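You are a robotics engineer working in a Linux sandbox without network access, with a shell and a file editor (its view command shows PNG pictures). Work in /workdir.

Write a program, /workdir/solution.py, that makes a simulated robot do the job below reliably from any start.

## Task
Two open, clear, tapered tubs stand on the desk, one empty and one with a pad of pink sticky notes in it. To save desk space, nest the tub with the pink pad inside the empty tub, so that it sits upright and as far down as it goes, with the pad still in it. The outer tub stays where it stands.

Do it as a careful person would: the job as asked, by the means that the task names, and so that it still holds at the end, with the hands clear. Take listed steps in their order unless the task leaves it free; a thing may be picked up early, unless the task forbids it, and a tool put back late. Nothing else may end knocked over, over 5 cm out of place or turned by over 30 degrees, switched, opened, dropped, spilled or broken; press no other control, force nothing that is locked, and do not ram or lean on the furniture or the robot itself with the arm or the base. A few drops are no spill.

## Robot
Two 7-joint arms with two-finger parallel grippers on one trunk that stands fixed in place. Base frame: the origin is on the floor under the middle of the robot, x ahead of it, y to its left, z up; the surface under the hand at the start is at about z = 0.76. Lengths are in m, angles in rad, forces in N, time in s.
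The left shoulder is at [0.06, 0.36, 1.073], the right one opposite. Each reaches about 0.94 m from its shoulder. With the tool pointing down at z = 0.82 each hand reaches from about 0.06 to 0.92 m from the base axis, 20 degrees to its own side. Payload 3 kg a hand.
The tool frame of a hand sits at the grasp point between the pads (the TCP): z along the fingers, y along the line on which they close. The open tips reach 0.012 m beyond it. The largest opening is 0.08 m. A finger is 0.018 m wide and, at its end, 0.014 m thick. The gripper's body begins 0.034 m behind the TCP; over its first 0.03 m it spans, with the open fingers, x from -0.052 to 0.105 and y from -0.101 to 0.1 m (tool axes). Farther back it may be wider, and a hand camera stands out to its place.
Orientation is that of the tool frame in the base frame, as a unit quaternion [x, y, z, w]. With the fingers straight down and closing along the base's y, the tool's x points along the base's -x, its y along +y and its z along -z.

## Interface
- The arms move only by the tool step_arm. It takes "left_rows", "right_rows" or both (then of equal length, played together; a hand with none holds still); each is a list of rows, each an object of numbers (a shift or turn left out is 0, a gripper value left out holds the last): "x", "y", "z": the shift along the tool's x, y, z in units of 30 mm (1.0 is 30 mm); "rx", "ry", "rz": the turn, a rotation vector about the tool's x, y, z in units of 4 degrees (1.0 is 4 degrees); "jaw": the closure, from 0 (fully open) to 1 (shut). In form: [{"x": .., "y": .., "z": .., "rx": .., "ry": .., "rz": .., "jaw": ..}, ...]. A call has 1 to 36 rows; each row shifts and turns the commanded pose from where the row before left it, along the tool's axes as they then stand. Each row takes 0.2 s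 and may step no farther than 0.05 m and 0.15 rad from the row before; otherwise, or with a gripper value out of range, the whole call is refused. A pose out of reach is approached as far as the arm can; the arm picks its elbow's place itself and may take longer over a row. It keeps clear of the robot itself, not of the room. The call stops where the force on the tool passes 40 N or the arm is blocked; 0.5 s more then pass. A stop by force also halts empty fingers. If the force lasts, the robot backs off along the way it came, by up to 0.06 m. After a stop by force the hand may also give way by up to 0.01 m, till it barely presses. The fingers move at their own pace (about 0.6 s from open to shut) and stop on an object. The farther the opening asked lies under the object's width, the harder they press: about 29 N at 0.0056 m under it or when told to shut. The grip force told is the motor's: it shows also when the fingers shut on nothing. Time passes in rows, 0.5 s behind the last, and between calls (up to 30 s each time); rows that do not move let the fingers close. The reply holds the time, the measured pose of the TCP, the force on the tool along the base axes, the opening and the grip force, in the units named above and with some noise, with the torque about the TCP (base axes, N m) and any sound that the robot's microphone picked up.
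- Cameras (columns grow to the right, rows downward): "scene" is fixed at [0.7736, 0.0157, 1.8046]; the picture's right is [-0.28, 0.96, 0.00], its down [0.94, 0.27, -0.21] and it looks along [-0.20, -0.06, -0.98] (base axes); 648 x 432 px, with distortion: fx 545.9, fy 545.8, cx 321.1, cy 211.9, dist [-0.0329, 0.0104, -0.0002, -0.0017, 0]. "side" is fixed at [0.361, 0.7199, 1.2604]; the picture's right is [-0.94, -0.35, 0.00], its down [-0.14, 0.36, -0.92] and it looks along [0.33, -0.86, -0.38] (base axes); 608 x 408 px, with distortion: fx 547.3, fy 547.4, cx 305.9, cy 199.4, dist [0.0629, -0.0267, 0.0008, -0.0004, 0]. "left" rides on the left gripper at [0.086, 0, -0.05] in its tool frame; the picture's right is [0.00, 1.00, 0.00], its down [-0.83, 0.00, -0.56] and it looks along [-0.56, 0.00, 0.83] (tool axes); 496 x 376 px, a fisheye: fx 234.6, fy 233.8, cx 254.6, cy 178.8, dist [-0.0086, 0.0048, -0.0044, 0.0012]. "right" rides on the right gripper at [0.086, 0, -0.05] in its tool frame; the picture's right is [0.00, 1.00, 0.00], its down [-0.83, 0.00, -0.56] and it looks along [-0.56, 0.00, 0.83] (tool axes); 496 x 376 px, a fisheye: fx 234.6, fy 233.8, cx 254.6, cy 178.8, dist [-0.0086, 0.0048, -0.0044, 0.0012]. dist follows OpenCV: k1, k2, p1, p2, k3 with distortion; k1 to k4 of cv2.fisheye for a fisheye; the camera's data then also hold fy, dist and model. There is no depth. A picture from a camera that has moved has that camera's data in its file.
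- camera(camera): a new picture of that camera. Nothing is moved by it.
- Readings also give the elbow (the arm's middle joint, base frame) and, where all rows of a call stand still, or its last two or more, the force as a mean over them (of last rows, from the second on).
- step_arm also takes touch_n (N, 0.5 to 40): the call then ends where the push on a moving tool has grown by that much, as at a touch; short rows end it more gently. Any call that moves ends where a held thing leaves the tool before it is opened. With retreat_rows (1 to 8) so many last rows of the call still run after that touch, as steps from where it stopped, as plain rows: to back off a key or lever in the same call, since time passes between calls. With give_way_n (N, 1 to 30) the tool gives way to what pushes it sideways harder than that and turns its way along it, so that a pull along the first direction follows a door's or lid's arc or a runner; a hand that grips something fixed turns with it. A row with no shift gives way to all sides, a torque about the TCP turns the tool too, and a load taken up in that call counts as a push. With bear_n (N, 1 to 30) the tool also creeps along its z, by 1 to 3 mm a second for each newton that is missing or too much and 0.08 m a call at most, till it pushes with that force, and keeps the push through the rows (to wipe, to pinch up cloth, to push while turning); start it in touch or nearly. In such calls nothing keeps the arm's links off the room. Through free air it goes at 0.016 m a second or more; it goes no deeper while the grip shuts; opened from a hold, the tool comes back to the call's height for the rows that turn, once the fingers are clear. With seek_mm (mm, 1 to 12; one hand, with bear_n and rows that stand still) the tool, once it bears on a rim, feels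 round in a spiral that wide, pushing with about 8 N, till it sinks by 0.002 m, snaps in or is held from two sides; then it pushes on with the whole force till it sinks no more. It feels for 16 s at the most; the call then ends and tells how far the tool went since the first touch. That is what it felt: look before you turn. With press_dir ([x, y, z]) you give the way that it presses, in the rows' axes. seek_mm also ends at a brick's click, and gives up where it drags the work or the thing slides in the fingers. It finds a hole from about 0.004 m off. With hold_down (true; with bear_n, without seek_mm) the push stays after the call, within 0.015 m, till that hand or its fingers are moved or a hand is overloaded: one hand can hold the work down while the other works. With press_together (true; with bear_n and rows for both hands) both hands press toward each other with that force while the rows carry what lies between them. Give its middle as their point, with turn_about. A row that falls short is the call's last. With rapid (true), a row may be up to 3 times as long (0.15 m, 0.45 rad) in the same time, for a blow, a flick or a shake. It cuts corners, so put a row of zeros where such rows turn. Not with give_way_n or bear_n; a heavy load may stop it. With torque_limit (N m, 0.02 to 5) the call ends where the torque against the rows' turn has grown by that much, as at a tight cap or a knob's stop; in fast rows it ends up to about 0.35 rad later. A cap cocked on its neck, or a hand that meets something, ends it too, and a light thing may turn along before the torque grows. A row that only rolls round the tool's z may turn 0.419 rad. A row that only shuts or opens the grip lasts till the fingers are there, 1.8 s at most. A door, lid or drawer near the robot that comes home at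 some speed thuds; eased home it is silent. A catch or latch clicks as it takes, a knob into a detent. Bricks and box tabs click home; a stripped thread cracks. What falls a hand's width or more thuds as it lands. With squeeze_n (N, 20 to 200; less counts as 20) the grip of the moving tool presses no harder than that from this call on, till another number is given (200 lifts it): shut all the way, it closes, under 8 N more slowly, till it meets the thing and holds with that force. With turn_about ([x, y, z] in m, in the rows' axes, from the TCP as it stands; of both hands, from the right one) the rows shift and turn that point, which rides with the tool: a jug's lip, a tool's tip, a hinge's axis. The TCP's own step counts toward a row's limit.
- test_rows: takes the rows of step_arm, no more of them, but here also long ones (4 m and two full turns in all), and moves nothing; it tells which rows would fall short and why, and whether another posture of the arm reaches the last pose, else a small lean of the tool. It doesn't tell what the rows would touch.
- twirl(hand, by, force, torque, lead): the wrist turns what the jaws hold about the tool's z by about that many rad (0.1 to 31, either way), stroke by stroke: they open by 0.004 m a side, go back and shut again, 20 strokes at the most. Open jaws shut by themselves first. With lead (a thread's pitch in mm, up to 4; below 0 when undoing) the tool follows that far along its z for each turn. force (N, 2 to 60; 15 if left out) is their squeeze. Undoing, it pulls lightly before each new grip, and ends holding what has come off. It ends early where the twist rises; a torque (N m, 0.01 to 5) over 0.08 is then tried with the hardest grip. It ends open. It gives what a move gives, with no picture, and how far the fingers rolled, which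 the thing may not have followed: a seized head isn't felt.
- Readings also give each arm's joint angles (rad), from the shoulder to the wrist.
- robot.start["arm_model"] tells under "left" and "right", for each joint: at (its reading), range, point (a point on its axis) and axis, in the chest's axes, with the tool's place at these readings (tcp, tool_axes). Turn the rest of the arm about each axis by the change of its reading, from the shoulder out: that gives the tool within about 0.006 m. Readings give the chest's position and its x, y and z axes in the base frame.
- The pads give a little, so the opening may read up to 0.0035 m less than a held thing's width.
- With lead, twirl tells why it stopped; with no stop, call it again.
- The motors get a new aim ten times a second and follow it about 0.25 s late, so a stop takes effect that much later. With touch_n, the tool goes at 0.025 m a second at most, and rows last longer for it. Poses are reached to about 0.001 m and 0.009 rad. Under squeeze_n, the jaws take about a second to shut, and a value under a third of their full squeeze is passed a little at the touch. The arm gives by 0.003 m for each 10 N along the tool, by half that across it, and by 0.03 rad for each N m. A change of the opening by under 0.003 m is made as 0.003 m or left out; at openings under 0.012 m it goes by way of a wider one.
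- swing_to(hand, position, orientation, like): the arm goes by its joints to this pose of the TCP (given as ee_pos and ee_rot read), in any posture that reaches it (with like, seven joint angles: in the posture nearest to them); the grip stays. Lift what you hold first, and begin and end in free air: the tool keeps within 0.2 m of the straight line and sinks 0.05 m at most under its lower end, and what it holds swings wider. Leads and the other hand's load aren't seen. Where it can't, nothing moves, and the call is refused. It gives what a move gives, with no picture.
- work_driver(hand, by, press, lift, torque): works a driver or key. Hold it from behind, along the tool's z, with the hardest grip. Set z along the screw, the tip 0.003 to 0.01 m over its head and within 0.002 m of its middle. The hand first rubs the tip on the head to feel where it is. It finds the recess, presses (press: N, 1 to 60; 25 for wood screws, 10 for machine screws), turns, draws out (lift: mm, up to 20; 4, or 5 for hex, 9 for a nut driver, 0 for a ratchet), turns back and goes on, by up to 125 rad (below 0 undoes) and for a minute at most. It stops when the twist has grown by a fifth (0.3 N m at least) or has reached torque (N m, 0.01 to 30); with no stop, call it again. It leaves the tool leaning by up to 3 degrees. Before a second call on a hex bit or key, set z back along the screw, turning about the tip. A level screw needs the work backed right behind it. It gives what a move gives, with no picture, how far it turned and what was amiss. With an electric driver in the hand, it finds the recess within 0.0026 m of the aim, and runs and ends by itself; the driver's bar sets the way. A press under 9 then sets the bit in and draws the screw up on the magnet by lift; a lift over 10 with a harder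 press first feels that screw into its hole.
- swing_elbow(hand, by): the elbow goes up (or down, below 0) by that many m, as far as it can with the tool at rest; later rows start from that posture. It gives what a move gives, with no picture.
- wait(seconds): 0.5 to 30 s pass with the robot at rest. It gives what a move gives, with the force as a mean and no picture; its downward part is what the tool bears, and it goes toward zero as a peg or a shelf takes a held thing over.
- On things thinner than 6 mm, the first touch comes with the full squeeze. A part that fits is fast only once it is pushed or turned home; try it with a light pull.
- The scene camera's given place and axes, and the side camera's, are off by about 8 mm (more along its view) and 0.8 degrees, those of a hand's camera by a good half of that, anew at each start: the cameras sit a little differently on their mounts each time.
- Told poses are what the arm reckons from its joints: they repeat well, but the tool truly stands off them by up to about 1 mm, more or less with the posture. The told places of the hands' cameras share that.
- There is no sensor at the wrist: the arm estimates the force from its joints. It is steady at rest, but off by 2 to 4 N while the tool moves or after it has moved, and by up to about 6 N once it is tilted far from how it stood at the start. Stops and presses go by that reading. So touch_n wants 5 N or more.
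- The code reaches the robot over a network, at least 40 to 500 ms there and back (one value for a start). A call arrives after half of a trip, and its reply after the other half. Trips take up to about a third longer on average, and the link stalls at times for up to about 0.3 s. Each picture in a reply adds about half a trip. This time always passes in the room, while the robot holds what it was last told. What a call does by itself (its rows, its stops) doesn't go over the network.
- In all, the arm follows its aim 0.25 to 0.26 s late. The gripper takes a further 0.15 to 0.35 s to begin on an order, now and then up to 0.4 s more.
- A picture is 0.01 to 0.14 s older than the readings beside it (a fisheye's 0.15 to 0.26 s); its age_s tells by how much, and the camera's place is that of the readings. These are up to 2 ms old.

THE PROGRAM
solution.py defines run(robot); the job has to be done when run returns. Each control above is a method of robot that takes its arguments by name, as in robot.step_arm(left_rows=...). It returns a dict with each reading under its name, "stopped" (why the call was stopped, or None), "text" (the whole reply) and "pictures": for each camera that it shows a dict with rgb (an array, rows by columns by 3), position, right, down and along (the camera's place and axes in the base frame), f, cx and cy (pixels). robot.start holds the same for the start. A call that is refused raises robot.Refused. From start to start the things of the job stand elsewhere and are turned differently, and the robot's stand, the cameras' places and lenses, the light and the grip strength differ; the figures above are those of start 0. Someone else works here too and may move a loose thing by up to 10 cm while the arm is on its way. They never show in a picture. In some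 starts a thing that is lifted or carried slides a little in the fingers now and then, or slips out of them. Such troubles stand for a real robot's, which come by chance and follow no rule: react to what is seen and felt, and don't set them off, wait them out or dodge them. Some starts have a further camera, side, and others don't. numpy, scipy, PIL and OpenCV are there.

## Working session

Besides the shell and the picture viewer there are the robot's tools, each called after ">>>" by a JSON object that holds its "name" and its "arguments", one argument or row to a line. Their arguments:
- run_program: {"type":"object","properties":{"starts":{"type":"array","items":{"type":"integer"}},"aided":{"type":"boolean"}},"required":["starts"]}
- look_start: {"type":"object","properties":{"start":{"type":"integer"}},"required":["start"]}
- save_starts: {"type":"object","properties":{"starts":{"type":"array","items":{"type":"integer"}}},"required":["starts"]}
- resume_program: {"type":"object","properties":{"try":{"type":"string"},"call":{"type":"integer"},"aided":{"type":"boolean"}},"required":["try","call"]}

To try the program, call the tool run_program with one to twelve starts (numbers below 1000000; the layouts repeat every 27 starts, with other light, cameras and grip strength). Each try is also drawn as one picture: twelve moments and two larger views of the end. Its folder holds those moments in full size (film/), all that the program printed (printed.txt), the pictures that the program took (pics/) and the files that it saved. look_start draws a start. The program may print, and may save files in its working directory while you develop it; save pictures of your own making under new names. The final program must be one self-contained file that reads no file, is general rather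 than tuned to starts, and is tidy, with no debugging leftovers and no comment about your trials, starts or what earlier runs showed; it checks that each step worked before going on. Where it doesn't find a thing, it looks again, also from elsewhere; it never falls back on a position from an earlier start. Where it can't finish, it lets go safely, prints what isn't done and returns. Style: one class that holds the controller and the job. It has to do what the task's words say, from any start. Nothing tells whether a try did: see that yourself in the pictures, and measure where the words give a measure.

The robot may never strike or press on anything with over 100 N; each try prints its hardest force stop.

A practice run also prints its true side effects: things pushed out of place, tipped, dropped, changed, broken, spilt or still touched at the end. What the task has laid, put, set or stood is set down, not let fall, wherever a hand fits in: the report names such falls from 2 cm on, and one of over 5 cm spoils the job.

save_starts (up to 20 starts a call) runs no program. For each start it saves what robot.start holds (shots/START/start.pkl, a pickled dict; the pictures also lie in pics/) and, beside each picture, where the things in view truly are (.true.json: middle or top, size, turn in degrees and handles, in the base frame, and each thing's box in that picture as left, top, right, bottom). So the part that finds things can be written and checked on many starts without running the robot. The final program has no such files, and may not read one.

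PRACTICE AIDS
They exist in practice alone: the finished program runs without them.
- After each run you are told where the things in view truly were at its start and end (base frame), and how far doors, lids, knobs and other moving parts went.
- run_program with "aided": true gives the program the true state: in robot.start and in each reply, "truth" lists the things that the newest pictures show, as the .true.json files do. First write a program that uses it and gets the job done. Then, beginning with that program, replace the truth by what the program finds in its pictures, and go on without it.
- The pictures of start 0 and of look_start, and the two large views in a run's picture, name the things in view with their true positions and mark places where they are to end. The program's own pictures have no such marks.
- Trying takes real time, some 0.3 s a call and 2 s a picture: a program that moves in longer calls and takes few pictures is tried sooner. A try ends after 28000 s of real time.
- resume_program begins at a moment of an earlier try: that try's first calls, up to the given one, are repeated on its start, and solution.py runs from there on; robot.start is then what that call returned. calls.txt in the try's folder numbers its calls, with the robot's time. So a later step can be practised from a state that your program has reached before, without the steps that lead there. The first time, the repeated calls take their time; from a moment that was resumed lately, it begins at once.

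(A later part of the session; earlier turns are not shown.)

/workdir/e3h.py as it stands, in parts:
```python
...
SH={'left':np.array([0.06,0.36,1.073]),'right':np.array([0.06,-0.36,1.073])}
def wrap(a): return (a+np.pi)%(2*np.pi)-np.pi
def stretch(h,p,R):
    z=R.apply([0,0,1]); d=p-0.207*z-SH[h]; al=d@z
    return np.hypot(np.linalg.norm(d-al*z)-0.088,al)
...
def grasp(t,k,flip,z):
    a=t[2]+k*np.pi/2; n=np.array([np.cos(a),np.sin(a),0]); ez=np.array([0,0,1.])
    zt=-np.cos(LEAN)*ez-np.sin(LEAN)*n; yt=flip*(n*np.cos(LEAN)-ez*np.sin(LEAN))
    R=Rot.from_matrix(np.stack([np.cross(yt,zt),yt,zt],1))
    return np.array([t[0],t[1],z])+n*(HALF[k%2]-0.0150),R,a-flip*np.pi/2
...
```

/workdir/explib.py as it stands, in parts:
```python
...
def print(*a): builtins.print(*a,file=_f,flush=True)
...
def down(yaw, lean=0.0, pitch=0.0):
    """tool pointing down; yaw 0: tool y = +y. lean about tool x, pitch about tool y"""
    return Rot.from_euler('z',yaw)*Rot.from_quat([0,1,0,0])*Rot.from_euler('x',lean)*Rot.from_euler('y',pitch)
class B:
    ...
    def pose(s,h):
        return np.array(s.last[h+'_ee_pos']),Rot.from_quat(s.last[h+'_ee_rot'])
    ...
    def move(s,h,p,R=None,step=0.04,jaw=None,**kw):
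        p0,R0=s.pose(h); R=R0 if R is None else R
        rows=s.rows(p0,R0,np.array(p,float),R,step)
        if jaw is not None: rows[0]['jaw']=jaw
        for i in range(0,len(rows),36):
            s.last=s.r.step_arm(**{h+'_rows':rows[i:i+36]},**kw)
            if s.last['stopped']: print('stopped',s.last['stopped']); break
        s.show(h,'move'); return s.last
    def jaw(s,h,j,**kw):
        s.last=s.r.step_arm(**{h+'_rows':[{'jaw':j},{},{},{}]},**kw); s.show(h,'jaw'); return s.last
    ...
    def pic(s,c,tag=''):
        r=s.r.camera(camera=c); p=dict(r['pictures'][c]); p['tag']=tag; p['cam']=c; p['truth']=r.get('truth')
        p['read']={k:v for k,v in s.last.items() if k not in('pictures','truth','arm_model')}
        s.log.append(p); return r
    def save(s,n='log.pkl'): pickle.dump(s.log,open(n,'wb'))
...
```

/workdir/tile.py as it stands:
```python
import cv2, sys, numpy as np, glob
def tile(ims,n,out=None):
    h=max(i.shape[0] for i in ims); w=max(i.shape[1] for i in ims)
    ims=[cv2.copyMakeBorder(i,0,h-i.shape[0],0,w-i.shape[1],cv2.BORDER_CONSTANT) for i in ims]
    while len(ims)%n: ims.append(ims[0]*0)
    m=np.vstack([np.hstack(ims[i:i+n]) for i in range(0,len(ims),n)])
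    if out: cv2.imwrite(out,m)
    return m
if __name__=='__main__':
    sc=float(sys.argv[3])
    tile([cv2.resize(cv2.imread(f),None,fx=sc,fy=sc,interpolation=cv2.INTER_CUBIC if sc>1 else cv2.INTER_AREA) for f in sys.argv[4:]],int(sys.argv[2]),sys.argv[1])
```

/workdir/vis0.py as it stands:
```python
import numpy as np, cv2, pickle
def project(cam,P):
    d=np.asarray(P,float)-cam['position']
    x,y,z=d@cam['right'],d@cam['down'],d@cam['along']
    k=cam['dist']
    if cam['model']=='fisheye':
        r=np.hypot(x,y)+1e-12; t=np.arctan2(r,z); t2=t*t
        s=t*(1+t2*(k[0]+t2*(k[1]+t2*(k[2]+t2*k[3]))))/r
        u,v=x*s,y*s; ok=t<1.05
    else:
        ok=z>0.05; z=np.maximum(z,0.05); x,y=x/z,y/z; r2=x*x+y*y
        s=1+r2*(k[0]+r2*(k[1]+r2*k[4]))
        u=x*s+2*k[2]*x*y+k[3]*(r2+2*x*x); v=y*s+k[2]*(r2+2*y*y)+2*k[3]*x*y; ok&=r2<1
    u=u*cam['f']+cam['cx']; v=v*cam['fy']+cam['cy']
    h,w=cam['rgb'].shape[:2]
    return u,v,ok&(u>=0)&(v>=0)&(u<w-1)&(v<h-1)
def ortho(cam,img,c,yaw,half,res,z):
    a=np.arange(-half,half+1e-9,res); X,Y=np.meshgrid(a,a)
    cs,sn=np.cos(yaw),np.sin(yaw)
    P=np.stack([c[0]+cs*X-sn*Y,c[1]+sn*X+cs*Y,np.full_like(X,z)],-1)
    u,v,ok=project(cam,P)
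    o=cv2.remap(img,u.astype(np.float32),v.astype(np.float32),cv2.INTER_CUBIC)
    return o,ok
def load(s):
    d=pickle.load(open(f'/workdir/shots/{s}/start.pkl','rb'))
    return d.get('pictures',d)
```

```bash
cd /workdir; python - <<'E'
import pickle,cv2
from tile import tile
ims=[]
for r in ['008_start16','007_start18']:
    L=pickle.load(open(f'runs/{r}/log.pkl','rb'))
    for p in L:
        if p['tag'] in('alone','nested','s1','s2'): ims.append(cv2.resize(cv2.cvtColor(p['rgb'],cv2.COLOR_RGB2BGR),None,fx=1.4,fy=1.4,interpolation=cv2.INTER_CUBIC))
tile(ims,2,'v/a.png')
E
cat > e8.py <<'E'
def run(robot):
    b=B(robot); b.show=lambda *a:None; h='right'
    def upd(tag=''):
        r=b.last; tb=sorted([t for t in r['truth'] if t['name']=='storage box'],key=lambda t:(t['centre'][2],t['centre'][1]))
        print('T',tag,[(t['centre'],t['yaw'],t['tilt'],t['foot_top_z']) for t in tb],r[h+'_ee_pos'][2],r[h+'_ft_force'],r[h+'_grip_width'],r['stopped'])
        return [np.array([t['centre'][0],t['centre'][1],np.radians(t['yaw'])]) for t in tb]
    O,A=upd()
    b.move('left',[0.42,0.5,1.1],down(0))
    k=3; flip=1
    p,R,psi=grasp(A,k,flip,GZ)
    b.move(h,p+[0,0,0.1],R,jaw=0.4); b.move(h,p,R,step=0.015); b.jaw(h,1.0)
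    b.move(h,p+[0,0,0.125],R,step=0.02)
    for da in (np.pi/2,0.0):
        Q=O+[0,0,da]
        k2=min((1,3),key=lambda k:abs(wrap(grasp(Q,k,flip,GZ)[2]-psi)))
        p2,R2,_=grasp(Q,k2,flip,GZ); b.move(h,p2+[0,0,0.125],R2,step=0.025); O,I=upd('over')
        p2=p2+np.r_[O[:2]-I[:2],0]
        b.move(h,p2+[0,0,0.10],R2,step=0.01); upd('100')
        b.move(h,p2+[0,0,0.0],R2,step=0.002,touch_n=5); O,I=upd('touch')
        b.pic('side','side')
        if da: b.move(h,p2+[0,0,0.125],R2,step=0.01)
    b.last=robot.step_arm(right_rows=[{}]*10,bear_n=25,seek_mm=6,press_dir=list(map(float,R2.inv().apply([0,0,-1])))); upd('seek'); print(b.last['text'][:400])
    b.jaw(h,0.4); upd('released')
    p,R=b.pose(h); b.move(h,p+[0,0,0.11],R,step=0.02); upd('end')
    b.save()
E
cat explib.py e3h.py e8.py > solution.py
```

```text
(no output)
```

View /workdir/v/a.png

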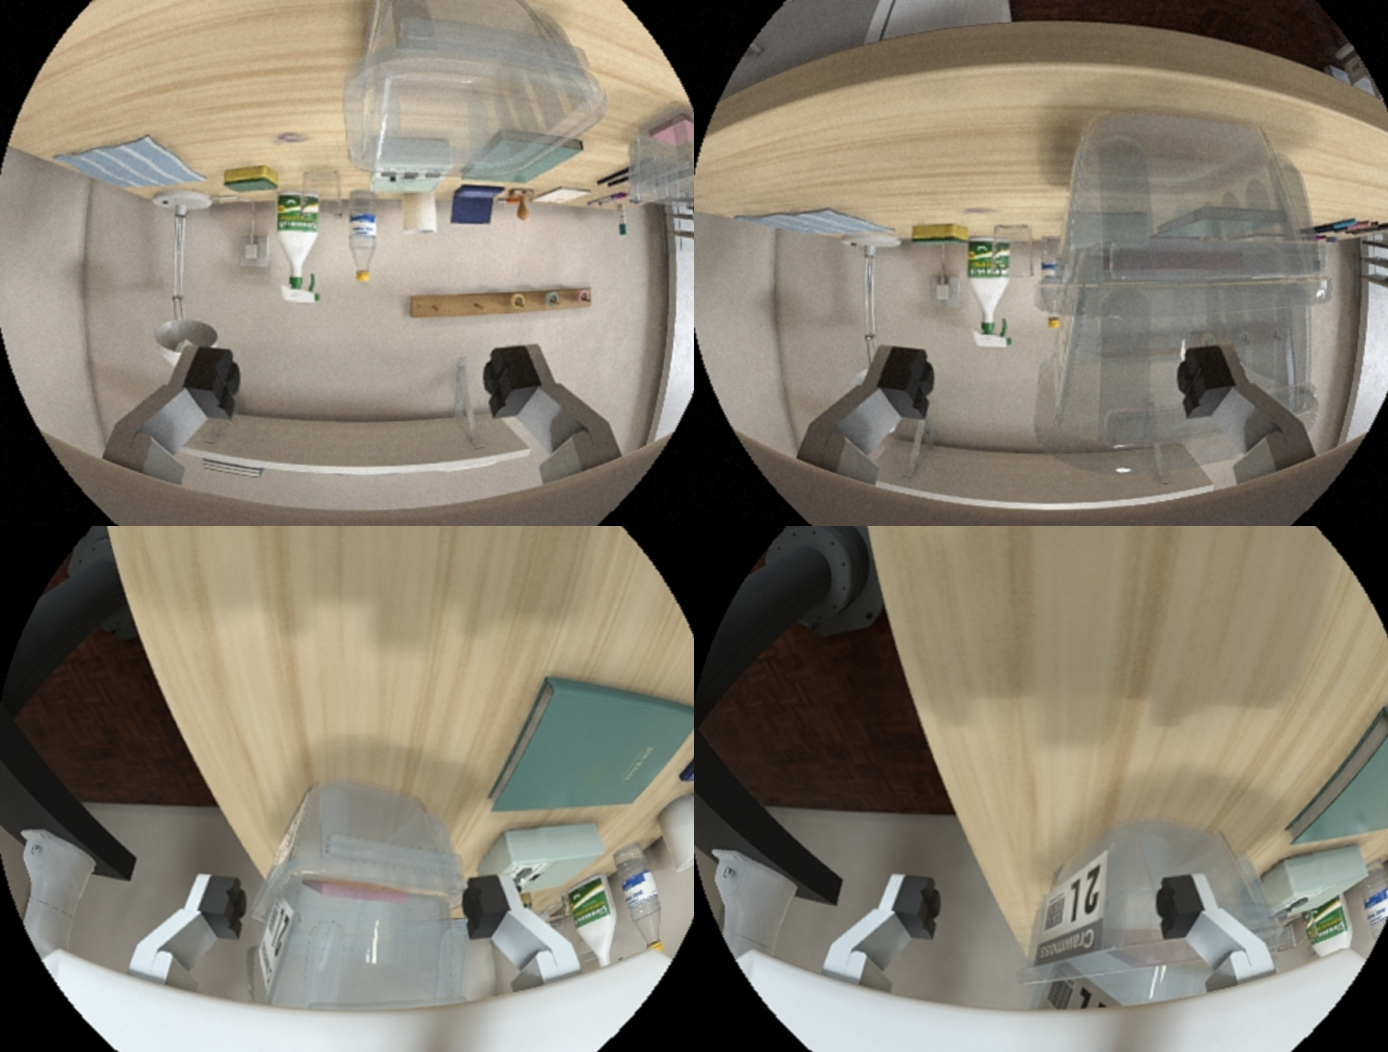

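>>> {"name": "run_program", "arguments": {
  "starts": [16],
  "aided": true
}}

```text
start 16: the program ran to its end; ended at 52 s after 17 calls; force stops 0; side effects: none; picture: runs/012_start16/film.png
truly, at the start (base frame, m): storage box middle [0.7, 0.15, 0.811], turned -90.0 degrees; storage box middle [0.648, -0.231, 0.811], turned 0.0 degrees; sticky notes middle [0.7, 0.15, 0.769], turned -90.0 degrees; fineliner cap middle [0.896, 0.476, 0.898], turned 96.0 degrees; fineliner cap middle [0.894, 0.488, 0.898], turned 93.0 degrees; fineliner cap middle [0.894, 0.5, 0.898], turned 88.0 degrees; brush pen cap middle [0.854, 0.226, 0.766], turned 93.0 degrees; fineliner cap middle [0.892, 0.512, 0.898], turned 92.0 degrees; brush pen cap middle [0.859, 0.283, 0.766], turned 87.0 degrees; fineliner cap middle [0.853, 0.321, 0.766], turned 92.0 degrees; lettering pen cap middle [0.891, 0.477, 0.854], turned 95.0 degrees; fineliner cap middle [0.893, 0.524, 0.898], turned 92.0 degrees; drawing pen cap middle [0.844, 0.375, 0.766], turned 85.0 degrees; lettering pen cap middle [0.892, 0.492, 0.853], turned 98.0 degrees; fineliner cap middle [0.893, 0.537, 0.898], turned 98.0 degrees
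truly, at the end (base frame, m): storage box middle [0.644, -0.227, 0.881], turned 176.0 degrees; storage box middle [0.644, -0.227, 0.811], turned -4.0 degrees; sticky notes middle [0.644, -0.228, 0.839], turned 176.0 degrees; black label key middle [0.896, -0.197, 0.813], slid to -0.0 (shut 0.0, open 0.003); brush label key middle [0.896, -0.23, 0.813], slid to -0.0 (shut 0.0, open 0.003); felt label key middle [0.896, -0.263, 0.813], slid to -0.0 (shut 0.0, open 0.003); label printer power switch middle [0.914, -0.256, 0.815], slid to 0.0 (shut 0.0, open 0.014); label printer middle [0.945, -0.23, 0.785], turned -90.0 degrees; journal cover middle [0.93, -0.035, 0.776], turned to -0.0 degrees (shut 0.0, open 184.0); label printer lid middle [0.976, -0.23, 0.808], turned to -0.0 degrees (shut 0.0, open 105.0); bullet journal middle [0.93, -0.035, 0.767], turned -90.0 degrees; label tape cassette middle [0.973, -0.23, 0.797], turned -90.0 degrees
truly, parts that move: journal cover turns from 0 (shut) to 184 (open) degrees: -0 at the start, -0 to -0 on the way, -0 at the end; brush label key slides from 0 (shut) to 3 (open) mm: -0 at the start, -0 to -0 on the way, -0 at the end; felt label key slides from 0 (shut) to 3 (open) mm: -0 at the start, -0 to -0 on the way, -0 at the end; black label key slides from 0 (shut) to 3 (open) mm: -0 at the start, -0 to -0 on the way, -0 at the end; label printer power switch slides from 0 (shut) to 14 (open) mm: 0 at the start, 0 to 0 on the way, 0 at the end; label printer lid turns from 0 (shut) to 105 (open) degrees: -0 at the start, -0 to -0 on the way, -0 at the end
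```

```bash
cd /workdir; cut -c1-330 runs/012_start16/log.txt; python - <<'E'
import pickle,cv2
L=pickle.load(open('runs/008_start16/log.pkl','rb'))
p=[p for p in L if p['tag']=='nested'][0]
im=cv2.cvtColor(p['rgb'],cv2.COLOR_RGB2BGR)[60:340,220:480]
lab=cv2.cvtColor(im,cv2.COLOR_BGR2LAB); lab[...,0]=cv2.createCLAHE(3,(3,3)).apply(cv2.GaussianBlur(lab[...,0],(0,0),0.7)); im=cv2.cvtColor(lab,cv2.COLOR_LAB2BGR)
cv2.imwrite('v/a.png',cv2.resize(im,None,fx=3.5,fy=3.5,interpolation=cv2.INTER_CUBIC))
E
```

```text
T  [([0.648, -0.231, 0.811], 0.0, 0, [0.76, 0.862]), ([0.7, 0.15, 0.811], -90.0, 0, [0.76, 0.862])] 1.1825 [0.0, 0.0, 0.0] 0.08 None
T over [([0.648, -0.231, 0.811], 0.0, 0, [0.76, 0.862]), ([0.647, -0.231, 0.933], -90.0, 2, [0.879, 0.987])] 0.9652 [0.3, 0.3, -2.2] 0.0032 None
T 100 [([0.648, -0.231, 0.811], 0.0, 0, [0.76, 0.862]), ([0.648, -0.23, 0.907], -90.0, 2, [0.853, 0.961])] 0.9397 [-0.7, -0.2, -3.2] 0.0032 None
stopped stopped in row 9 (right hand): the force on the tool changed by as much as was asked; the commanded pose now lies on the row's line, as far along as the tool got
T touch [([0.648, -0.231, 0.811], 0.0, 0, [0.76, 0.862]), ([0.648, -0.231, 0.895], -90.0, 2, [0.841, 0.949])] 0.927 [0.1, -0.2, -1.2] 0.0032 stopped in row 9 (right hand): the force on the tool changed by as much as was asked; the commanded pose now lies on the row's line, as far along as the tool got
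T over [([0.647, -0.231, 0.811], 0.0, 0, [0.76, 0.862]), ([0.649, -0.229, 0.931], -179.0, 3, [0.876, 0.986])] 0.9642 [-0.6, -0.6, -3.1] 0.0032 None
T 100 [([0.647, -0.231, 0.811], 0.0, 0, [0.76, 0.862]), ([0.646, -0.233, 0.908], 180.0, 2, [0.853, 0.963])] 0.9406 [-0.2, -0.3, -1.1] 0.0032 None
stopped stopped in row 17 (right hand): the force on the tool changed by as much as was asked; the commanded pose now lies on the row's line, as far along as the tool got
T touch [([0.647, -0.232, 0.811], 0.0, 0, [0.76, 0.862]), ([0.646, -0.233, 0.882], 180.0, 2, [0.828, 0.935])] 0.9135 [0.7, -0.1, -1.2] 0.0032 stopped in row 17 (right hand): the force on the tool changed by as much as was asked; the commanded pose now lies on the row's line, as far along as the tool got
T seek [([0.644, -0.227, 0.811], -4.0, 0, [0.76, 0.862]), ([0.644, -0.227, 0.881], 176.0, 1, [0.828, 0.933])] 0.9105 [-5.3, 0.8, 3.3] 0.0032 None
t: 47.7
left_ee_pos: [0.4194, 0.5, 1.0999]
left_ee_rot: [0.0, 1.0, 0.0, 0.0]
left_ft_force: [-1.5, 0.0, -1.7]
left_mean force: [-0.68, 0.36, -1.63]
left_moment: [-0.04, 0.03, -0.05]
left_grip_width: 0.08
left_grasp_force: 0.0
left_joint angles: [-0.12, -0.536, -0.223, 2.512, -0.124, 1.159, -0.265]
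left_elbow: [-0.0339, 0.3671, 1.3858]
right_ee_pos: [0.6483, -0.1564, 0.9105]
right_ee_rot: [0.033, 0
T released [([0.644, -0.227, 0.811], -4.0, 0, [0.76, 0.862]), ([0.644, -0.227, 0.881], 176.0, 1, [0.829, 0.933])] 0.9107 [-2.6, -0.4, -0.9] 0.0484 None
T end [([0.644, -0.227, 0.811], -4.0, 0, [0.76, 0.862]), ([0.644, -0.227, 0.881], 176.0, 1, [0.829, 0.933])] 1.0166 [-1.2, -1.2, -1.2] 0.0484 None
```

View /workdir/v/a.png

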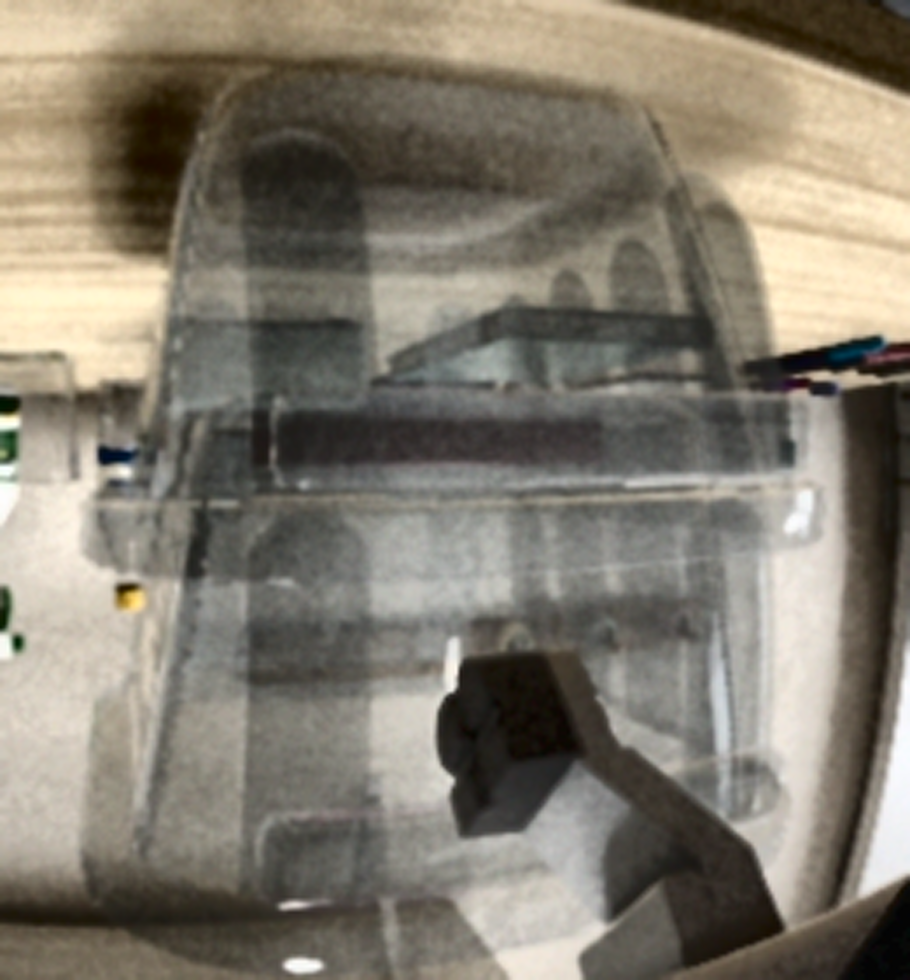

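```bash
cd /workdir; cat > reach.py <<'E'
import json,glob,numpy as np
from scipy.spatial.transform import Rotation as Rot
exec(open('e3h.py').read())
def truth(s):
    T={}
    for f in glob.glob(f'shots/{s}/pics/*.true.json'):
        d=json.load(open(f)); d=d if isinstance(d,list) else d.get('things',d)
        for t in d:
            if t['name']=='storage box': T[tuple(t['centre'])]=t
    tb=sorted(T.values(),key=lambda t:t['centre'][1])
    return [np.array([t['centre'][0],t['centre'][1],np.radians(t['yaw'])]) for t in tb]
def best(A,O,ks=(1,3)):
    out=[]
    for h in SH:
        for k in ks:
            p,R,_=grasp(A,k,1,0.965); s1=stretch(h,p,R)
            s2=min(stretch(h,*grasp(O,k2,1,0.965)[:2]) for k2 in (k,k+2))
            out.append((round(max(s1,s2),3),h,k,round(s1,3),round(s2,3)))
    return min(out)
if __name__=='__main__':
  for s in range(27):
    O,A=truth(s); b=best(A,O)
    fo=np.mean([best(A,O+[0.09*np.cos(a),0.09*np.sin(a),0])[0]>0.715 for a in np.arange(0,6.28,0.4)])
    fa=np.mean([best(A+[0.09*np.cos(a),0.09*np.sin(a),0],O)[0]>0.715 for a in np.arange(0,6.28,0.4)])
    print(s,A[:2],O[:2],round(np.degrees(O[2])),b,fo,fa)
E
python reach.py; for r in 009_start13 010_start13 009_start33 010_start33; do echo $r; grep '^T' runs/$r/log.txt runs/$r/printed.txt -h 2>/dev/null| cut -c1-100 | head -12; done
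```

```text
0 [0.75 0.2 ] [ 0.697 -0.165] 45 (np.float64(0.64), 'left', 3, np.float64(0.527), np.float64(0.64)) 0.1875 0.0
1 [0.75 0.15] [ 0.694 -0.167] 17 (np.float64(0.658), 'left', 3, np.float64(0.542), np.float64(0.658)) 0.0 0.0
2 [0.75 0.15] [ 0.711 -0.156] 94 (np.float64(0.675), 'left', 3, np.float64(0.542), np.float64(0.675)) 0.0 0.0
3 [0.75 0.1 ] [ 0.74  -0.338] -80 (np.float64(0.663), 'right', 3, np.float64(0.663), np.float64(0.498)) 0.0 0.375
4 [0.65 0.2 ] [ 0.618 -0.237] -107 (np.float64(0.647), 'left', 1, np.float64(0.635), np.float64(0.647)) 0.0 0.0
5 [0.65 0.2 ] [ 0.587 -0.256] -169 (np.float64(0.64), 'left', 1, np.float64(0.635), np.float64(0.64)) 0.0 0.0
6 [0.7 0.2] [ 0.626 -0.106] -6 (np.float64(0.6), 'left', 3, np.float64(0.48), np.float64(0.6)) 0.0 0.0
7 [0.7 0.1] [ 0.702 -0.265] -3 (np.float64(0.625), 'right', 3, np.float64(0.625), np.float64(0.557)) 0.0 0.0
8 [0.75 0.1 ] [ 0.716 -0.295] 141 (np.float64(0.663), 'right', 3, np.float64(0.663), np.float64(0.511)) 0.0 0.375
9 [0.65 0.2 ] [ 0.616 -0.293] -6 (np.float64(0.66), 'right', 3, np.float64(0.66), np.float64(0.468)) 0.0 0.0
10 [0.65 0.1 ] [ 0.623 -0.311] 177 (np.float64(0.588), 'right', 3, np.float64(0.588), np.float64(0.482)) 0.0 0.0
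11 [0.65 0.2 ] [ 0.596 -0.223] -161 (np.float64(0.617), 'left', 3, np.float64(0.433), np.float64(0.617)) 0.0 0.0
12 [0.7  0.15] [ 0.641 -0.193] -47 (np.float64(0.658), 'right', 3, np.float64(0.658), np.float64(0.435)) 0.0 0.3125
13 [0.7  0.15] [ 0.66  -0.188] -131 (np.float64(0.627), 'left', 3, np.float64(0.496), np.float64(0.627)) 0.0 0.0
14 [0.7 0.1] [ 0.672 -0.353] 118 (np.float64(0.625), 'right', 3, np.float64(0.625), np.float64(0.443)) 0.0 0.0
15 [0.65 0.2 ] [ 0.599 -0.1  ] 30 (np.float64(0.531), 'left', 3, np.float64(0.433), np.float64(0.531)) 0.0 0.0
16 [0.7  0.15] [ 0.648 -0.231] 0 (np.float64(0.658), 'right', 3, np.float64(0.658), np.float64(0.51)) 0.0 0.0
17 [0.7  0.15] [ 0.652 -0.305] 41 (np.float64(0.658), 'right', 3, np.float64(0.658), np.float64(0.462)) 0.0 0.0
18 [0.7  0.15] [ 0.675 -0.194] -106 (np.float64(0.654), 'left', 3, np.float64(0.496), np.float64(0.654)) 0.0 0.0
19 [0.65 0.2 ] [ 0.615 -0.269] -49 (np.float64(0.66), 'right', 3, np.float64(0.66), np.float64(0.399)) 0.0 0.3125
20 [0.7  0.15] [ 0.669 -0.26 ] 142 (np.float64(0.658), 'right', 3, np.float64(0.658), np.float64(0.466)) 0.0 0.3125
21 [0.75 0.2 ] [ 0.689 -0.097] 4 (np.float64(0.634), 'left', 3, np.float64(0.527), np.float64(0.634)) 0.125 0.0
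22 [0.75 0.15] [ 0.699 -0.364] -103 (np.float64(0.695), 'right', 3, np.float64(0.695), np.float64(0.459)) 0.0 0.4375
23 [0.65 0.15] [ 0.637 -0.312] 104 (np.float64(0.623), 'right', 3, np.float64(0.623), np.float64(0.398)) 0.0 0.0
24 [0.75 0.2 ] [ 0.706 -0.092] -165 (np.float64(0.63), 'left', 3, np.float64(0.527), np.float64(0.63)) 0.125 0.0
25 [0.65 0.1 ] [ 0.6   -0.311] 161 (np.float64(0.588), 'right', 3, np.float64(0.588), np.float64(0.431)) 0.0 0.0
26 [0.7 0.1] [ 0.647 -0.339] -105 (np.float64(0.625), 'right', 3, np.float64(0.625), np.float64(0.41)) 0.0 0.0
009_start13
T start (0.66, -0.188, 0.811, -131.0, 0) (0.7, 0.15, 0.811, -90.0, 0) [[0.7, 0.15, 0.769]] | [0.4539
T viewA (0.66, -0.188, 0.811, -131.0, 0) (0.7, 0.15, 0.811, -90.0, 0) [[0.7, 0.15, 0.769]] | [0.4535
T viewO (0.66, -0.188, 0.811, -131.0, 0) (0.7, 0.15, 0.811, -90.0, 0) [[0.7, 0.15, 0.769]] | [0.6606
T preO (0.66, -0.188, 0.811, -131.0, 0) (0.7, 0.15, 0.811, -90.0, 0) [[0.7, 0.15, 0.769]] | [0.6009,
T preO2 (0.672, -0.12, 0.811, -132.0, 0) (0.7, 0.15, 0.811, -90.0, 0) [[0.7, 0.15, 0.769]] | [0.6005
T pre (0.672, -0.12, 0.811, -132.0, 0) (0.7, 0.15, 0.811, -90.0, 0) [[0.7, 0.15, 0.769]] | [0.6212, 
T pre2 (0.672, -0.12, 0.811, -132.0, 0) (0.7, 0.15, 0.811, -90.0, 0) [[0.7, 0.15, 0.769]] | [0.6213,
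T open (0.672, -0.12, 0.811, -132.0, 0) (0.7, 0.15, 0.811, -90.0, 0) [[0.7, 0.15, 0.769]] | [0.6204,
T shut (0.672, -0.12, 0.811, -132.0, 0) (0.7, 0.15, 0.811, -90.0, 0) [[0.7, 0.15, 0.769]] | [0.6206,
T lift1 (0.672, -0.12, 0.811, -132.0, 0) (0.7, 0.151, 0.826, -90.0, 0) [[0.701, 0.151, 0.784]] | [0.
T lift2 (0.672, -0.12, 0.811, -132.0, 0) (0.633, 0.149, 0.811, -85.0, 0) [[0.65, 0.151, 0.769]] | [0
T mid (0.672, -0.12, 0.811, -132.0, 0) (0.633, 0.149, 0.811, -85.0, 0) [[0.65, 0.151, 0.769]] | [0.6
010_start13
T start (0.66, -0.188, 0.811, -131.0, 0) (0.7, 0.15, 0.811, -90.0, 0) [[0.7, 0.15, 0.769]] | [0.4539
T viewA (0.66, -0.188, 0.811, -131.0, 0) (0.7, 0.15, 0.811, -90.0, 0) [[0.7, 0.15, 0.769]] | [0.4535
T viewO (0.66, -0.188, 0.811, -131.0, 0) (0.7, 0.15, 0.811, -90.0, 0) [[0.7, 0.15, 0.769]] | [0.6606
T preO (0.66, -0.188, 0.811, -131.0, 0) (0.7, 0.15, 0.811, -90.0, 0) [[0.7, 0.15, 0.769]] | [0.6065,
T preO2 (0.66, -0.188, 0.811, -131.0, 0) (0.7, 0.15, 0.811, -90.0, 0) [[0.7, 0.15, 0.769]] | [0.607,
T pre (0.66, -0.188, 0.811, -131.0, 0) (0.7, 0.15, 0.811, -90.0, 0) [[0.7, 0.15, 0.769]] | [0.6293, 
T pre2 (0.66, -0.188, 0.811, -131.0, 0) (0.7, 0.15, 0.811, -90.0, 0) [[0.7, 0.15, 0.769]] | [0.6293,
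T open (0.66, -0.188, 0.811, -131.0, 0) (0.7, 0.15, 0.811, -90.0, 0) [[0.7, 0.15, 0.769]] | [0.6294,
T shut (0.66, -0.188, 0.811, -131.0, 0) (0.7, 0.15, 0.811, -90.0, 0) [[0.701, 0.15, 0.769]] | [0.629
T lift1 (0.66, -0.188, 0.811, -131.0, 0) (0.699, 0.15, 0.824, -90.0, 1) [[0.698, 0.149, 0.782]] | [0
T lift2 (0.66, -0.188, 0.811, -131.0, 0) (0.7, 0.15, 0.934, -90.0, 1) [[0.699, 0.15, 0.892]] | [0.62
T mid (0.66, -0.188, 0.811, -131.0, 0) (0.683, -0.021, 0.935, -110.0, 1) [[0.683, -0.021, 0.893]] | 
009_start33
T start (0.626, -0.106, 0.811, -6.0, 0) (0.7, 0.2, 0.811, -90.0, 0) [[0.7, 0.2, 0.769]] | [0.5017, -
T viewA (0.626, -0.106, 0.811, -6.0, 0) (0.7, 0.2, 0.811, -90.0, 0) [[0.7, 0.2, 0.769]] | [0.5018, -
T viewO (0.626, -0.106, 0.811, -6.0, 0) (0.7, 0.2, 0.811, -90.0, 0) [[0.7, 0.2, 0.769]] | [0.6259, -
T preO (0.626, -0.106, 0.811, -6.0, 0) (0.7, 0.2, 0.811, -90.0, 0) [[0.7, 0.2, 0.769]] | [0.6338, -0
T preO2 (0.626, -0.106, 0.811, -6.0, 0) (0.7, 0.2, 0.811, -90.0, 0) [[0.7, 0.2, 0.769]] | [0.6342, -
T pre (0.626, -0.106, 0.811, -6.0, 0) (0.7, 0.2, 0.811, -90.0, 0) [[0.7, 0.2, 0.769]] | [0.6226, 0.2
T pre2 (0.626, -0.106, 0.811, -6.0, 0) (0.7, 0.2, 0.811, -90.0, 0) [[0.7, 0.2, 0.769]] | [0.6204, 0.
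T open (0.626, -0.106, 0.811, -6.0, 0) (0.7, 0.2, 0.811, -90.0, 0) [[0.7, 0.2, 0.769]] | [0.6209, 0.
T shut (0.626, -0.106, 0.811, -6.0, 0) (0.7, 0.2, 0.811, -90.0, 0) [[0.7, 0.2, 0.769]] | [0.6211, 0.
T lift1 (0.626, -0.106, 0.811, -6.0, 0) (0.696, 0.199, 0.816, -90.0, 5) [[0.699, 0.199, 0.774]] | [0
T lift2 (0.626, -0.106, 0.811, -6.0, 0) (0.695, 0.2, 0.925, -90.0, 6) [[0.698, 0.2, 0.883]] | [0.620
T mid (0.626, -0.106, 0.811, -6.0, 0) (0.678, 0.03, 0.925, -138.0, 5) [[0.68, 0.029, 0.883]] | [0.62
010_start33
T start (0.626, -0.106, 0.811, -6.0, 0) (0.7, 0.2, 0.811, -90.0, 0) [[0.7, 0.2, 0.769]] | [0.5017, -
T viewA (0.626, -0.106, 0.811, -6.0, 0) (0.7, 0.2, 0.811, -90.0, 0) [[0.7, 0.2, 0.769]] | [0.5014, -
T viewO (0.626, -0.106, 0.811, -6.0, 0) (0.7, 0.2, 0.811, -90.0, 0) [[0.7, 0.2, 0.769]] | [0.6263, -
T preO (0.626, -0.106, 0.811, -6.0, 0) (0.7, 0.2, 0.811, -90.0, 0) [[0.7, 0.2, 0.769]] | [0.6347, -0
T preO2 (0.656, -0.04, 0.811, -5.0, 0) (0.7, 0.2, 0.811, -90.0, 0) [[0.7, 0.2, 0.769]] | [0.6333, -0
T pre (0.662, -0.027, 0.811, -5.0, 0) (0.7, 0.2, 0.811, -90.0, 0) [[0.7, 0.2, 0.769]] | [0.6297, 0.1
T pre2 (0.662, -0.027, 0.811, -5.0, 0) (0.7, 0.2, 0.811, -90.0, 0) [[0.7, 0.2, 0.769]] | [0.6296, 0.
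T open (0.662, -0.027, 0.811, -5.0, 0) (0.7, 0.2, 0.811, -90.0, 0) [[0.7, 0.2, 0.769]] | [0.6299, 0.
T shut (0.662, -0.027, 0.811, -5.0, 0) (0.7, 0.2, 0.811, -90.0, 0) [[0.7, 0.2, 0.769]] | [0.6298, 0.
T lift1 (0.662, -0.027, 0.811, -5.0, 0) (0.699, 0.201, 0.826, -90.0, 1) [[0.699, 0.201, 0.784]] | [0
T lift2 (0.662, -0.027, 0.811, -5.0, 0) (0.695, 0.2, 0.919, -90.0, 9) [[0.706, 0.199, 0.875]] | [0.6
T mid (0.662, -0.027, 0.811, -5.0, 0) (0.694, 0.073, 0.92, -137.0, 8) [[0.702, 0.064, 0.876]] | [0.6
```

```bash
cd /workdir; cat > per.py <<'E'
import numpy as np, cv2, pickle, json, glob
from scipy.spatial.transform import Rotation as Rot
from vis0 import project, load
HALF=np.array([0.0955,0.0855]); CORNER=0.04; DESK=0.76; H=0.102
def outline(inset=0.0,n=96):
    a=np.arange(n)*2*np.pi/n
    # equal spacing along a rounded rectangle
    core=HALF-CORNER; r=CORNER
    seg=[2*core[1],np.pi*r/2,2*core[0],np.pi*r/2]*2; cum=np.r_[0,np.cumsum(seg)]
    s=(np.arange(n)+0.5)/n*cum[-1]
    ang=np.interp(s,cum,np.array([0,0,1,1,2,2,3,3,4])*np.pi/2)
    cx=np.interp(s,cum,core[0]*np.array([1,1,1,-1,-1,-1,-1,1,1])); cy=np.interp(s,cum,core[1]*np.array([-1,1,1,1,1,-1,-1,-1,-1]))
    nn=np.stack([np.cos(ang),np.sin(ang)],1)
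    return np.stack([cx,cy],1)+nn*(r-inset),nn
def warmth(cam,sig=1.0):
    f=cv2.GaussianBlur(cam['rgb'].astype(np.float32),(0,0),sig)+12
    return np.log(f[...,0]/f[...,2])
def plane(cam,img,c,half,res,z):
    xs=c[0]+np.arange(-half[0],half[0],res); ys=c[1]+np.arange(-half[1],half[1],res)
    X,Y=np.meshgrid(xs,ys); u,v,ok=project(cam,np.stack([X,Y,np.full_like(X,z)],-1))
    return cv2.remap(img,u.astype(np.float32),v.astype(np.float32),cv2.INTER_LINEAR),ok,xs,ys
RES=0.003
def kernels():
    K=[]; m=int(0.125/RES); g=np.arange(-m,m+1)*RES; X,Y=np.meshgrid(g,g)
    for a in np.radians(np.arange(0,180,6)):
        x=np.cos(a)*X+np.sin(a)*Y; y=-np.sin(a)*X+np.cos(a)*Y
        q=np.stack([abs(x),abs(y)],-1)-(HALF-CORNER)
        d=np.linalg.norm(np.maximum(q,0),axis=-1)+np.minimum(q.max(-1),0)-CORNER
        w=np.exp(-0.5*(d/0.002)**2); w/=w.sum(); gy,gx=np.gradient(d,RES)
        K.append((a,(w*gx).astype(np.float32),(w*gy).astype(np.float32)))
    return K
KK=kernels()
def scores(cam,c,half,z=0.857,soft=0.03):
    o,ok,xs,ys=plane(cam,warmth(cam),c,half,RES,z)
    gy,gx=np.gradient(cv2.GaussianBlur(o,(0,0),0.7)); ok=cv2.erode(ok.astype(np.uint8),np.ones((5,5)))
    n=ok/(np.hypot(gx,gy)+soft); gx=(gx*n).astype(np.float32); gy=(gy*n).astype(np.float32)
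    S=np.stack([cv2.filter2D(gx,-1,kx,borderType=cv2.BORDER_CONSTANT)+cv2.filter2D(gy,-1,ky,borderType=cv2.BORDER_CONSTANT) for a,kx,ky in KK])
    return S,xs,ys
def peaks(S,xs,ys,n=4):
    M=S.max(0).copy(); out=[]; X,Y=np.meshgrid(xs,ys)
    for _ in range(n):
        j,i=np.unravel_index(M.argmax(),M.shape); out.append((M[j,i],xs[i],ys[j],KK[S[:,j,i].argmax()][0]))
        M[np.hypot(X-xs[i],Y-ys[j])<0.08]=-1
    return out
def truth(s):
    T={}
    for f in glob.glob(f'shots/{s}/pics/*.true.json'):
        d=json.load(open(f)); d=d if isinstance(d,list) else d.get('things',d)
        for t in d:
            if t['name']=='storage box': T[tuple(t['centre'])]=t
    tb=sorted(T.values(),key=lambda t:t['centre'][1])
    return [np.array([t['centre'][0],t['centre'][1],np.radians(t['yaw'])]) for t in tb]
E
cat > t1.py <<'E'
from per import *
import time
for s in range(0,40,2):
    P=load(s); O,A=truth(s); line=f'{s:2d}'
    for c in('scene','side','left','right'):
        t=time.time(); S,xs,ys=scores(P[c],(0.7,0),(0.4,0.7)); pk=peaks(S,xs,ys); dt=time.time()-t
        def f(T):
            m=[p for p in pk if np.hypot(p[1]-T[0],p[2]-T[1])<0.035]; return f'{m[0][0]:.2f}' if m else ' -- '
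        oth=[p for p in pk if min(np.hypot(p[1]-T[0],p[2]-T[1]) for T in(O,A))>=0.035][0]
        line+=f' | {c[:2]} O{f(O)} A{f(A)} x{oth[0]:.2f}({oth[1]:.2f},{oth[2]:5.2f})'
    print(line)
print(dt)
E
python t1.py
```

```text
 0 | sc O0.63 A0.59 x0.35(0.49, 0.35) | si O --  A0.31 x0.41(0.87,-0.45) | le O0.38 A0.44 x0.38(0.87,-0.46) | ri O0.53 A --  x0.61(0.87,-0.58)
 2 | sc O0.57 A0.58 x0.48(0.95,-0.01) | si O0.29 A0.31 x0.42(0.96,-0.38) | le O0.32 A0.38 x0.51(0.85,-0.54) | ri O0.55 A0.43 x0.47(0.88,-0.62)
 4 | sc O0.58 A0.54 x0.50(0.84, 0.02) | si O --  A0.31 x0.45(0.77,-0.46) | le O0.42 A0.57 x0.42(0.80, 0.07) | ri O0.62 A --  x0.53(0.77,-0.59)
 6 | sc O0.54 A0.57 x0.35(0.36, 0.01) | si O0.32 A --  x0.41(0.92,-0.14) | le O --  A0.46 x0.42(0.85,-0.50) | ri O0.57 A --  x0.60(0.84,-0.60)
 8 | sc O0.47 A0.55 x0.48(0.96,-0.10) | si O --  A --  x0.45(0.83,-0.51) | le O0.36 A0.45 x0.43(0.89,-0.61) | ri O --  A --  x0.33(0.64,-0.14)
10 | sc O0.63 A0.54 x0.29(0.44,-0.03) | si O --  A --  x0.44(0.73,-0.44) | le O0.32 A0.54 x0.42(0.82,-0.08) | ri O0.54 A0.34 x0.42(0.80,-0.12)
12 | sc O0.54 A0.58 x0.51(0.89,-0.03) | si O0.32 A --  x0.41(0.77,-0.49) | le O0.48 A0.49 x0.53(0.83,-0.54) | ri O0.61 A0.36 x0.42(0.84,-0.65)
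14 | sc O0.58 A0.56 x0.51(0.89,-0.07) | si O0.38 A0.33 x0.37(0.82,-0.17) | le O --  A0.43 x0.44(0.83,-0.59) | ri O0.42 A0.26 x0.31(0.83,-0.13)
16 | sc O0.51 A0.48 x0.51(0.87,-0.03) | si O0.29 A --  x0.41(0.82, 0.13) | le O --  A0.45 x0.43(0.85,-0.01) | ri O0.55 A0.37 x0.43(0.82,-0.62)
18 | sc O0.59 A0.61 x0.32(0.42,-0.39) | si O0.26 A --  x0.48(0.88,-0.37) | le O0.26 A0.44 x0.29(0.84, 0.07) | ri O0.37 A --  x0.51(0.80,-0.61)
20 | sc O0.65 A0.57 x0.50(0.91,-0.02) | si O --  A0.41 x0.42(0.93,-0.43) | le O --  A0.46 x0.31(0.84,-0.01) | ri O0.61 A0.35 x0.46(0.85,-0.64)
22 | sc O0.64 A0.44 x0.35(0.97,-0.64) | si O0.31 A0.40 x0.33(0.99,-0.41) | le O --  A0.32 x0.47(0.87,-0.53) | ri O --  A --  x0.32(0.82,-0.57)
24 | sc O0.50 A0.50 x0.51(0.92, 0.02) | si O --  A0.38 x0.31(1.02,-0.05) | le O0.41 A0.43 x0.28(0.88,-0.47) | ri O0.51 A --  x0.61(0.89,-0.60)
26 | sc O0.62 A0.59 x0.38(0.41,-0.04) | si O --  A0.31 x0.51(0.82,-0.52) | le O --  A0.49 x0.42(0.86,-0.06) | ri O0.55 A0.35 x0.41(0.85,-0.11)
28 | sc O0.65 A0.55 x0.48(0.97,-0.04) | si O --  A --  x0.46(0.87, 0.06) | le O0.41 A0.37 x0.40(0.88,-0.52) | ri O --  A --  x0.35(0.85,-0.04)
30 | sc O0.52 A0.61 x0.34(0.40,-0.03) | si O0.34 A0.34 x0.39(0.83,-0.15) | le O --  A0.47 x0.44(0.86,-0.59) | ri O --  A --  x0.38(0.86,-0.08)
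32 | sc O0.56 A0.60 x0.35(0.41, 0.03) | si O --  A0.28 x0.27(0.96,-0.05) | le O --  A0.52 x0.38(0.79, 0.03) | ri O0.61 A --  x0.63(0.78,-0.59)
34 | sc O0.44 A0.55 x0.50(0.94,-0.09) | si O --  A0.37 x0.52(0.90,-0.47) | le O0.37 A0.47 x0.44(0.83,-0.59) | ri O --  A0.39 x0.34(0.81,-0.10)
36 | sc O0.38 A0.50 x0.51(0.86, 0.02) | si O --  A --  x0.52(0.72,-0.45) | le O --  A0.45 x0.37(0.78, 0.02) | ri O0.45 A --  x0.63(0.78,-0.59)
38 | sc O0.57 A0.45 x0.49(0.87, 0.01) | si O --  A --  x0.42(0.70,-0.41) | le O --  A0.51 x0.44(0.80, 0.03) | ri O0.45 A --  x0.61(0.77,-0.58)
0.38307738304138184
```

```bash
cd /workdir; cat > t2.py <<'E'
from per import *
import matplotlib; 
E
cat > t2.py <<'E'
from per import *
ins=[-0.012,-0.006,0.003,0.007,0.011,0.016,0.022,0.03,0.04,0.06]
def prof(cam,p,z=0.857):
    w=warmth(cam); out=[]
    for d in ins:
        q,_=outline(min(d,0.04)); q=q*(1 if d<=0.04 else 0.5)
        c,s=np.cos(p[3]),np.sin(p[3]); P=np.c_[p[1]+c*q[:,0]-s*q[:,1],p[2]+s*q[:,0]+c*q[:,1],np.full(len(q),z)]
        u,v,ok=project(cam,P); out.append(np.median(w[v[ok].astype(int),u[ok].astype(int)]) if ok.any() else np.nan)
    return np.array(out)
G={}
for s in range(0,40):
    P=load(s); O,A=truth(s)
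    for c in('scene','left','right'):
        S,xs,ys=scores(P[c],(0.7,0),(0.4,0.7)); pk=peaks(S,xs,ys)
        for p in pk:
            if p[0]<0.4: continue
            k='O' if np.hypot(p[1]-O[0],p[2]-O[1])<0.035 else 'A' if np.hypot(p[1]-A[0],p[2]-A[1])<0.035 else 'x'
            q=prof(P[c],p); G.setdefault((c[:2]=='sc',k),[]).append(q-q[1])
np.set_printoptions(precision=2,suppress=True,linewidth=150)
for k,v in sorted(G.items()):
    v=np.array(v); print(k,len(v)); print(np.nanpercentile(v,[0,10,50,90,100],axis=0))
    print('  ratio',np.nanpercentile((v[:,-2:].mean(1)-v[:,3])/-v[:,3],[0,10,50,90,100]))
E
python t2.py
```

```text
(False, 'A') 36
[[-0.02  0.   -0.17 -0.2  -0.2  -0.16 -0.17 -0.15 -0.16 -0.17]
 [-0.    0.   -0.14 -0.19 -0.19 -0.15 -0.15 -0.15 -0.15 -0.15]
 [ 0.02  0.   -0.12 -0.16 -0.17 -0.13 -0.12 -0.12 -0.13 -0.12]
 [ 0.04  0.   -0.09 -0.14 -0.13 -0.11 -0.09 -0.09 -0.09 -0.09]
 [ 0.06  0.   -0.05 -0.09 -0.11 -0.09 -0.07 -0.05 -0.03 -0.04]]
  ratio [0.04 0.12 0.28 0.38 0.58]
(False, 'O') 37
[[-0.    0.   -0.24 -0.27 -0.26 -0.19 -0.21 -0.23 -0.24 -0.29]
 [ 0.    0.   -0.16 -0.21 -0.21 -0.18 -0.16 -0.17 -0.2  -0.22]
 [ 0.01  0.   -0.11 -0.15 -0.16 -0.15 -0.13 -0.13 -0.13 -0.12]
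 [ 0.04  0.   -0.07 -0.1  -0.11 -0.1  -0.09 -0.08 -0.07 -0.06]
 [ 0.06  0.   -0.04 -0.08 -0.09 -0.04 -0.02 -0.02 -0.02 -0.02]]
  ratio [-1.11 -0.52  0.16  0.41  0.71]
(False, 'x') 76
[[-0.    0.   -0.32 -0.44 -0.49 -0.49 -0.5  -0.5  -0.49 -0.5 ]
 [ 0.01  0.   -0.24 -0.35 -0.42 -0.45 -0.46 -0.46 -0.44 -0.46]
 [ 0.07  0.   -0.17 -0.27 -0.33 -0.37 -0.38 -0.37 -0.33 -0.39]
 [ 0.11  0.   -0.1  -0.17 -0.2  -0.21 -0.22 -0.21 -0.2  -0.23]
 [ 0.18  0.   -0.07 -0.12 -0.13 -0.14 -0.14 -0.12 -0.1  -0.13]]
  ratio [-2.62 -0.55 -0.28 -0.02  0.25]
(True, 'A') 40
[[-0.01  0.   -0.16 -0.18 -0.18 -0.17 -0.15 -0.14 -0.15 -0.13]
 [-0.    0.   -0.14 -0.17 -0.18 -0.14 -0.12 -0.12 -0.12 -0.11]
 [ 0.01  0.   -0.12 -0.16 -0.16 -0.11 -0.1  -0.1  -0.1  -0.1 ]
 [ 0.02  0.   -0.1  -0.14 -0.14 -0.1  -0.08 -0.08 -0.08 -0.09]
 [ 0.03  0.   -0.06 -0.12 -0.13 -0.08 -0.07 -0.07 -0.06 -0.06]]
  ratio [0.11 0.22 0.37 0.47 0.51]
(True, 'O') 39
[[-0.01  0.   -0.23 -0.25 -0.24 -0.21 -0.17 -0.17 -0.19 -0.16]
 [-0.    0.   -0.19 -0.22 -0.21 -0.18 -0.15 -0.15 -0.16 -0.14]
 [ 0.01  0.   -0.15 -0.18 -0.17 -0.13 -0.11 -0.11 -0.12 -0.1 ]
 [ 0.02  0.   -0.11 -0.15 -0.13 -0.08 -0.07 -0.08 -0.09 -0.08]
 [ 0.05  0.   -0.07 -0.1  -0.1  -0.05 -0.03 -0.05 -0.06 -0.05]]
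  ratio [0.19 0.3  0.38 0.5  0.55]
(True, 'x') 26
[[ 0.01  0.   -0.4  -0.5  -0.51 -0.51 -0.52 -0.52 -0.53 -0.54]
 [ 0.01  0.   -0.37 -0.48 -0.5  -0.5  -0.5  -0.5  -0.5  -0.51]
 [ 0.02  0.   -0.29 -0.46 -0.48 -0.48 -0.48 -0.48 -0.49 -0.5 ]
 [ 0.03  0.   -0.16 -0.37 -0.43 -0.44 -0.44 -0.44 -0.44 -0.44]
 [ 0.26  0.   -0.08 -0.17 -0.21 -0.23 -0.23 -0.24 -0.23 -0.16]]
  ratio [-0.33 -0.21 -0.08 -0.03 -0.  ]
```

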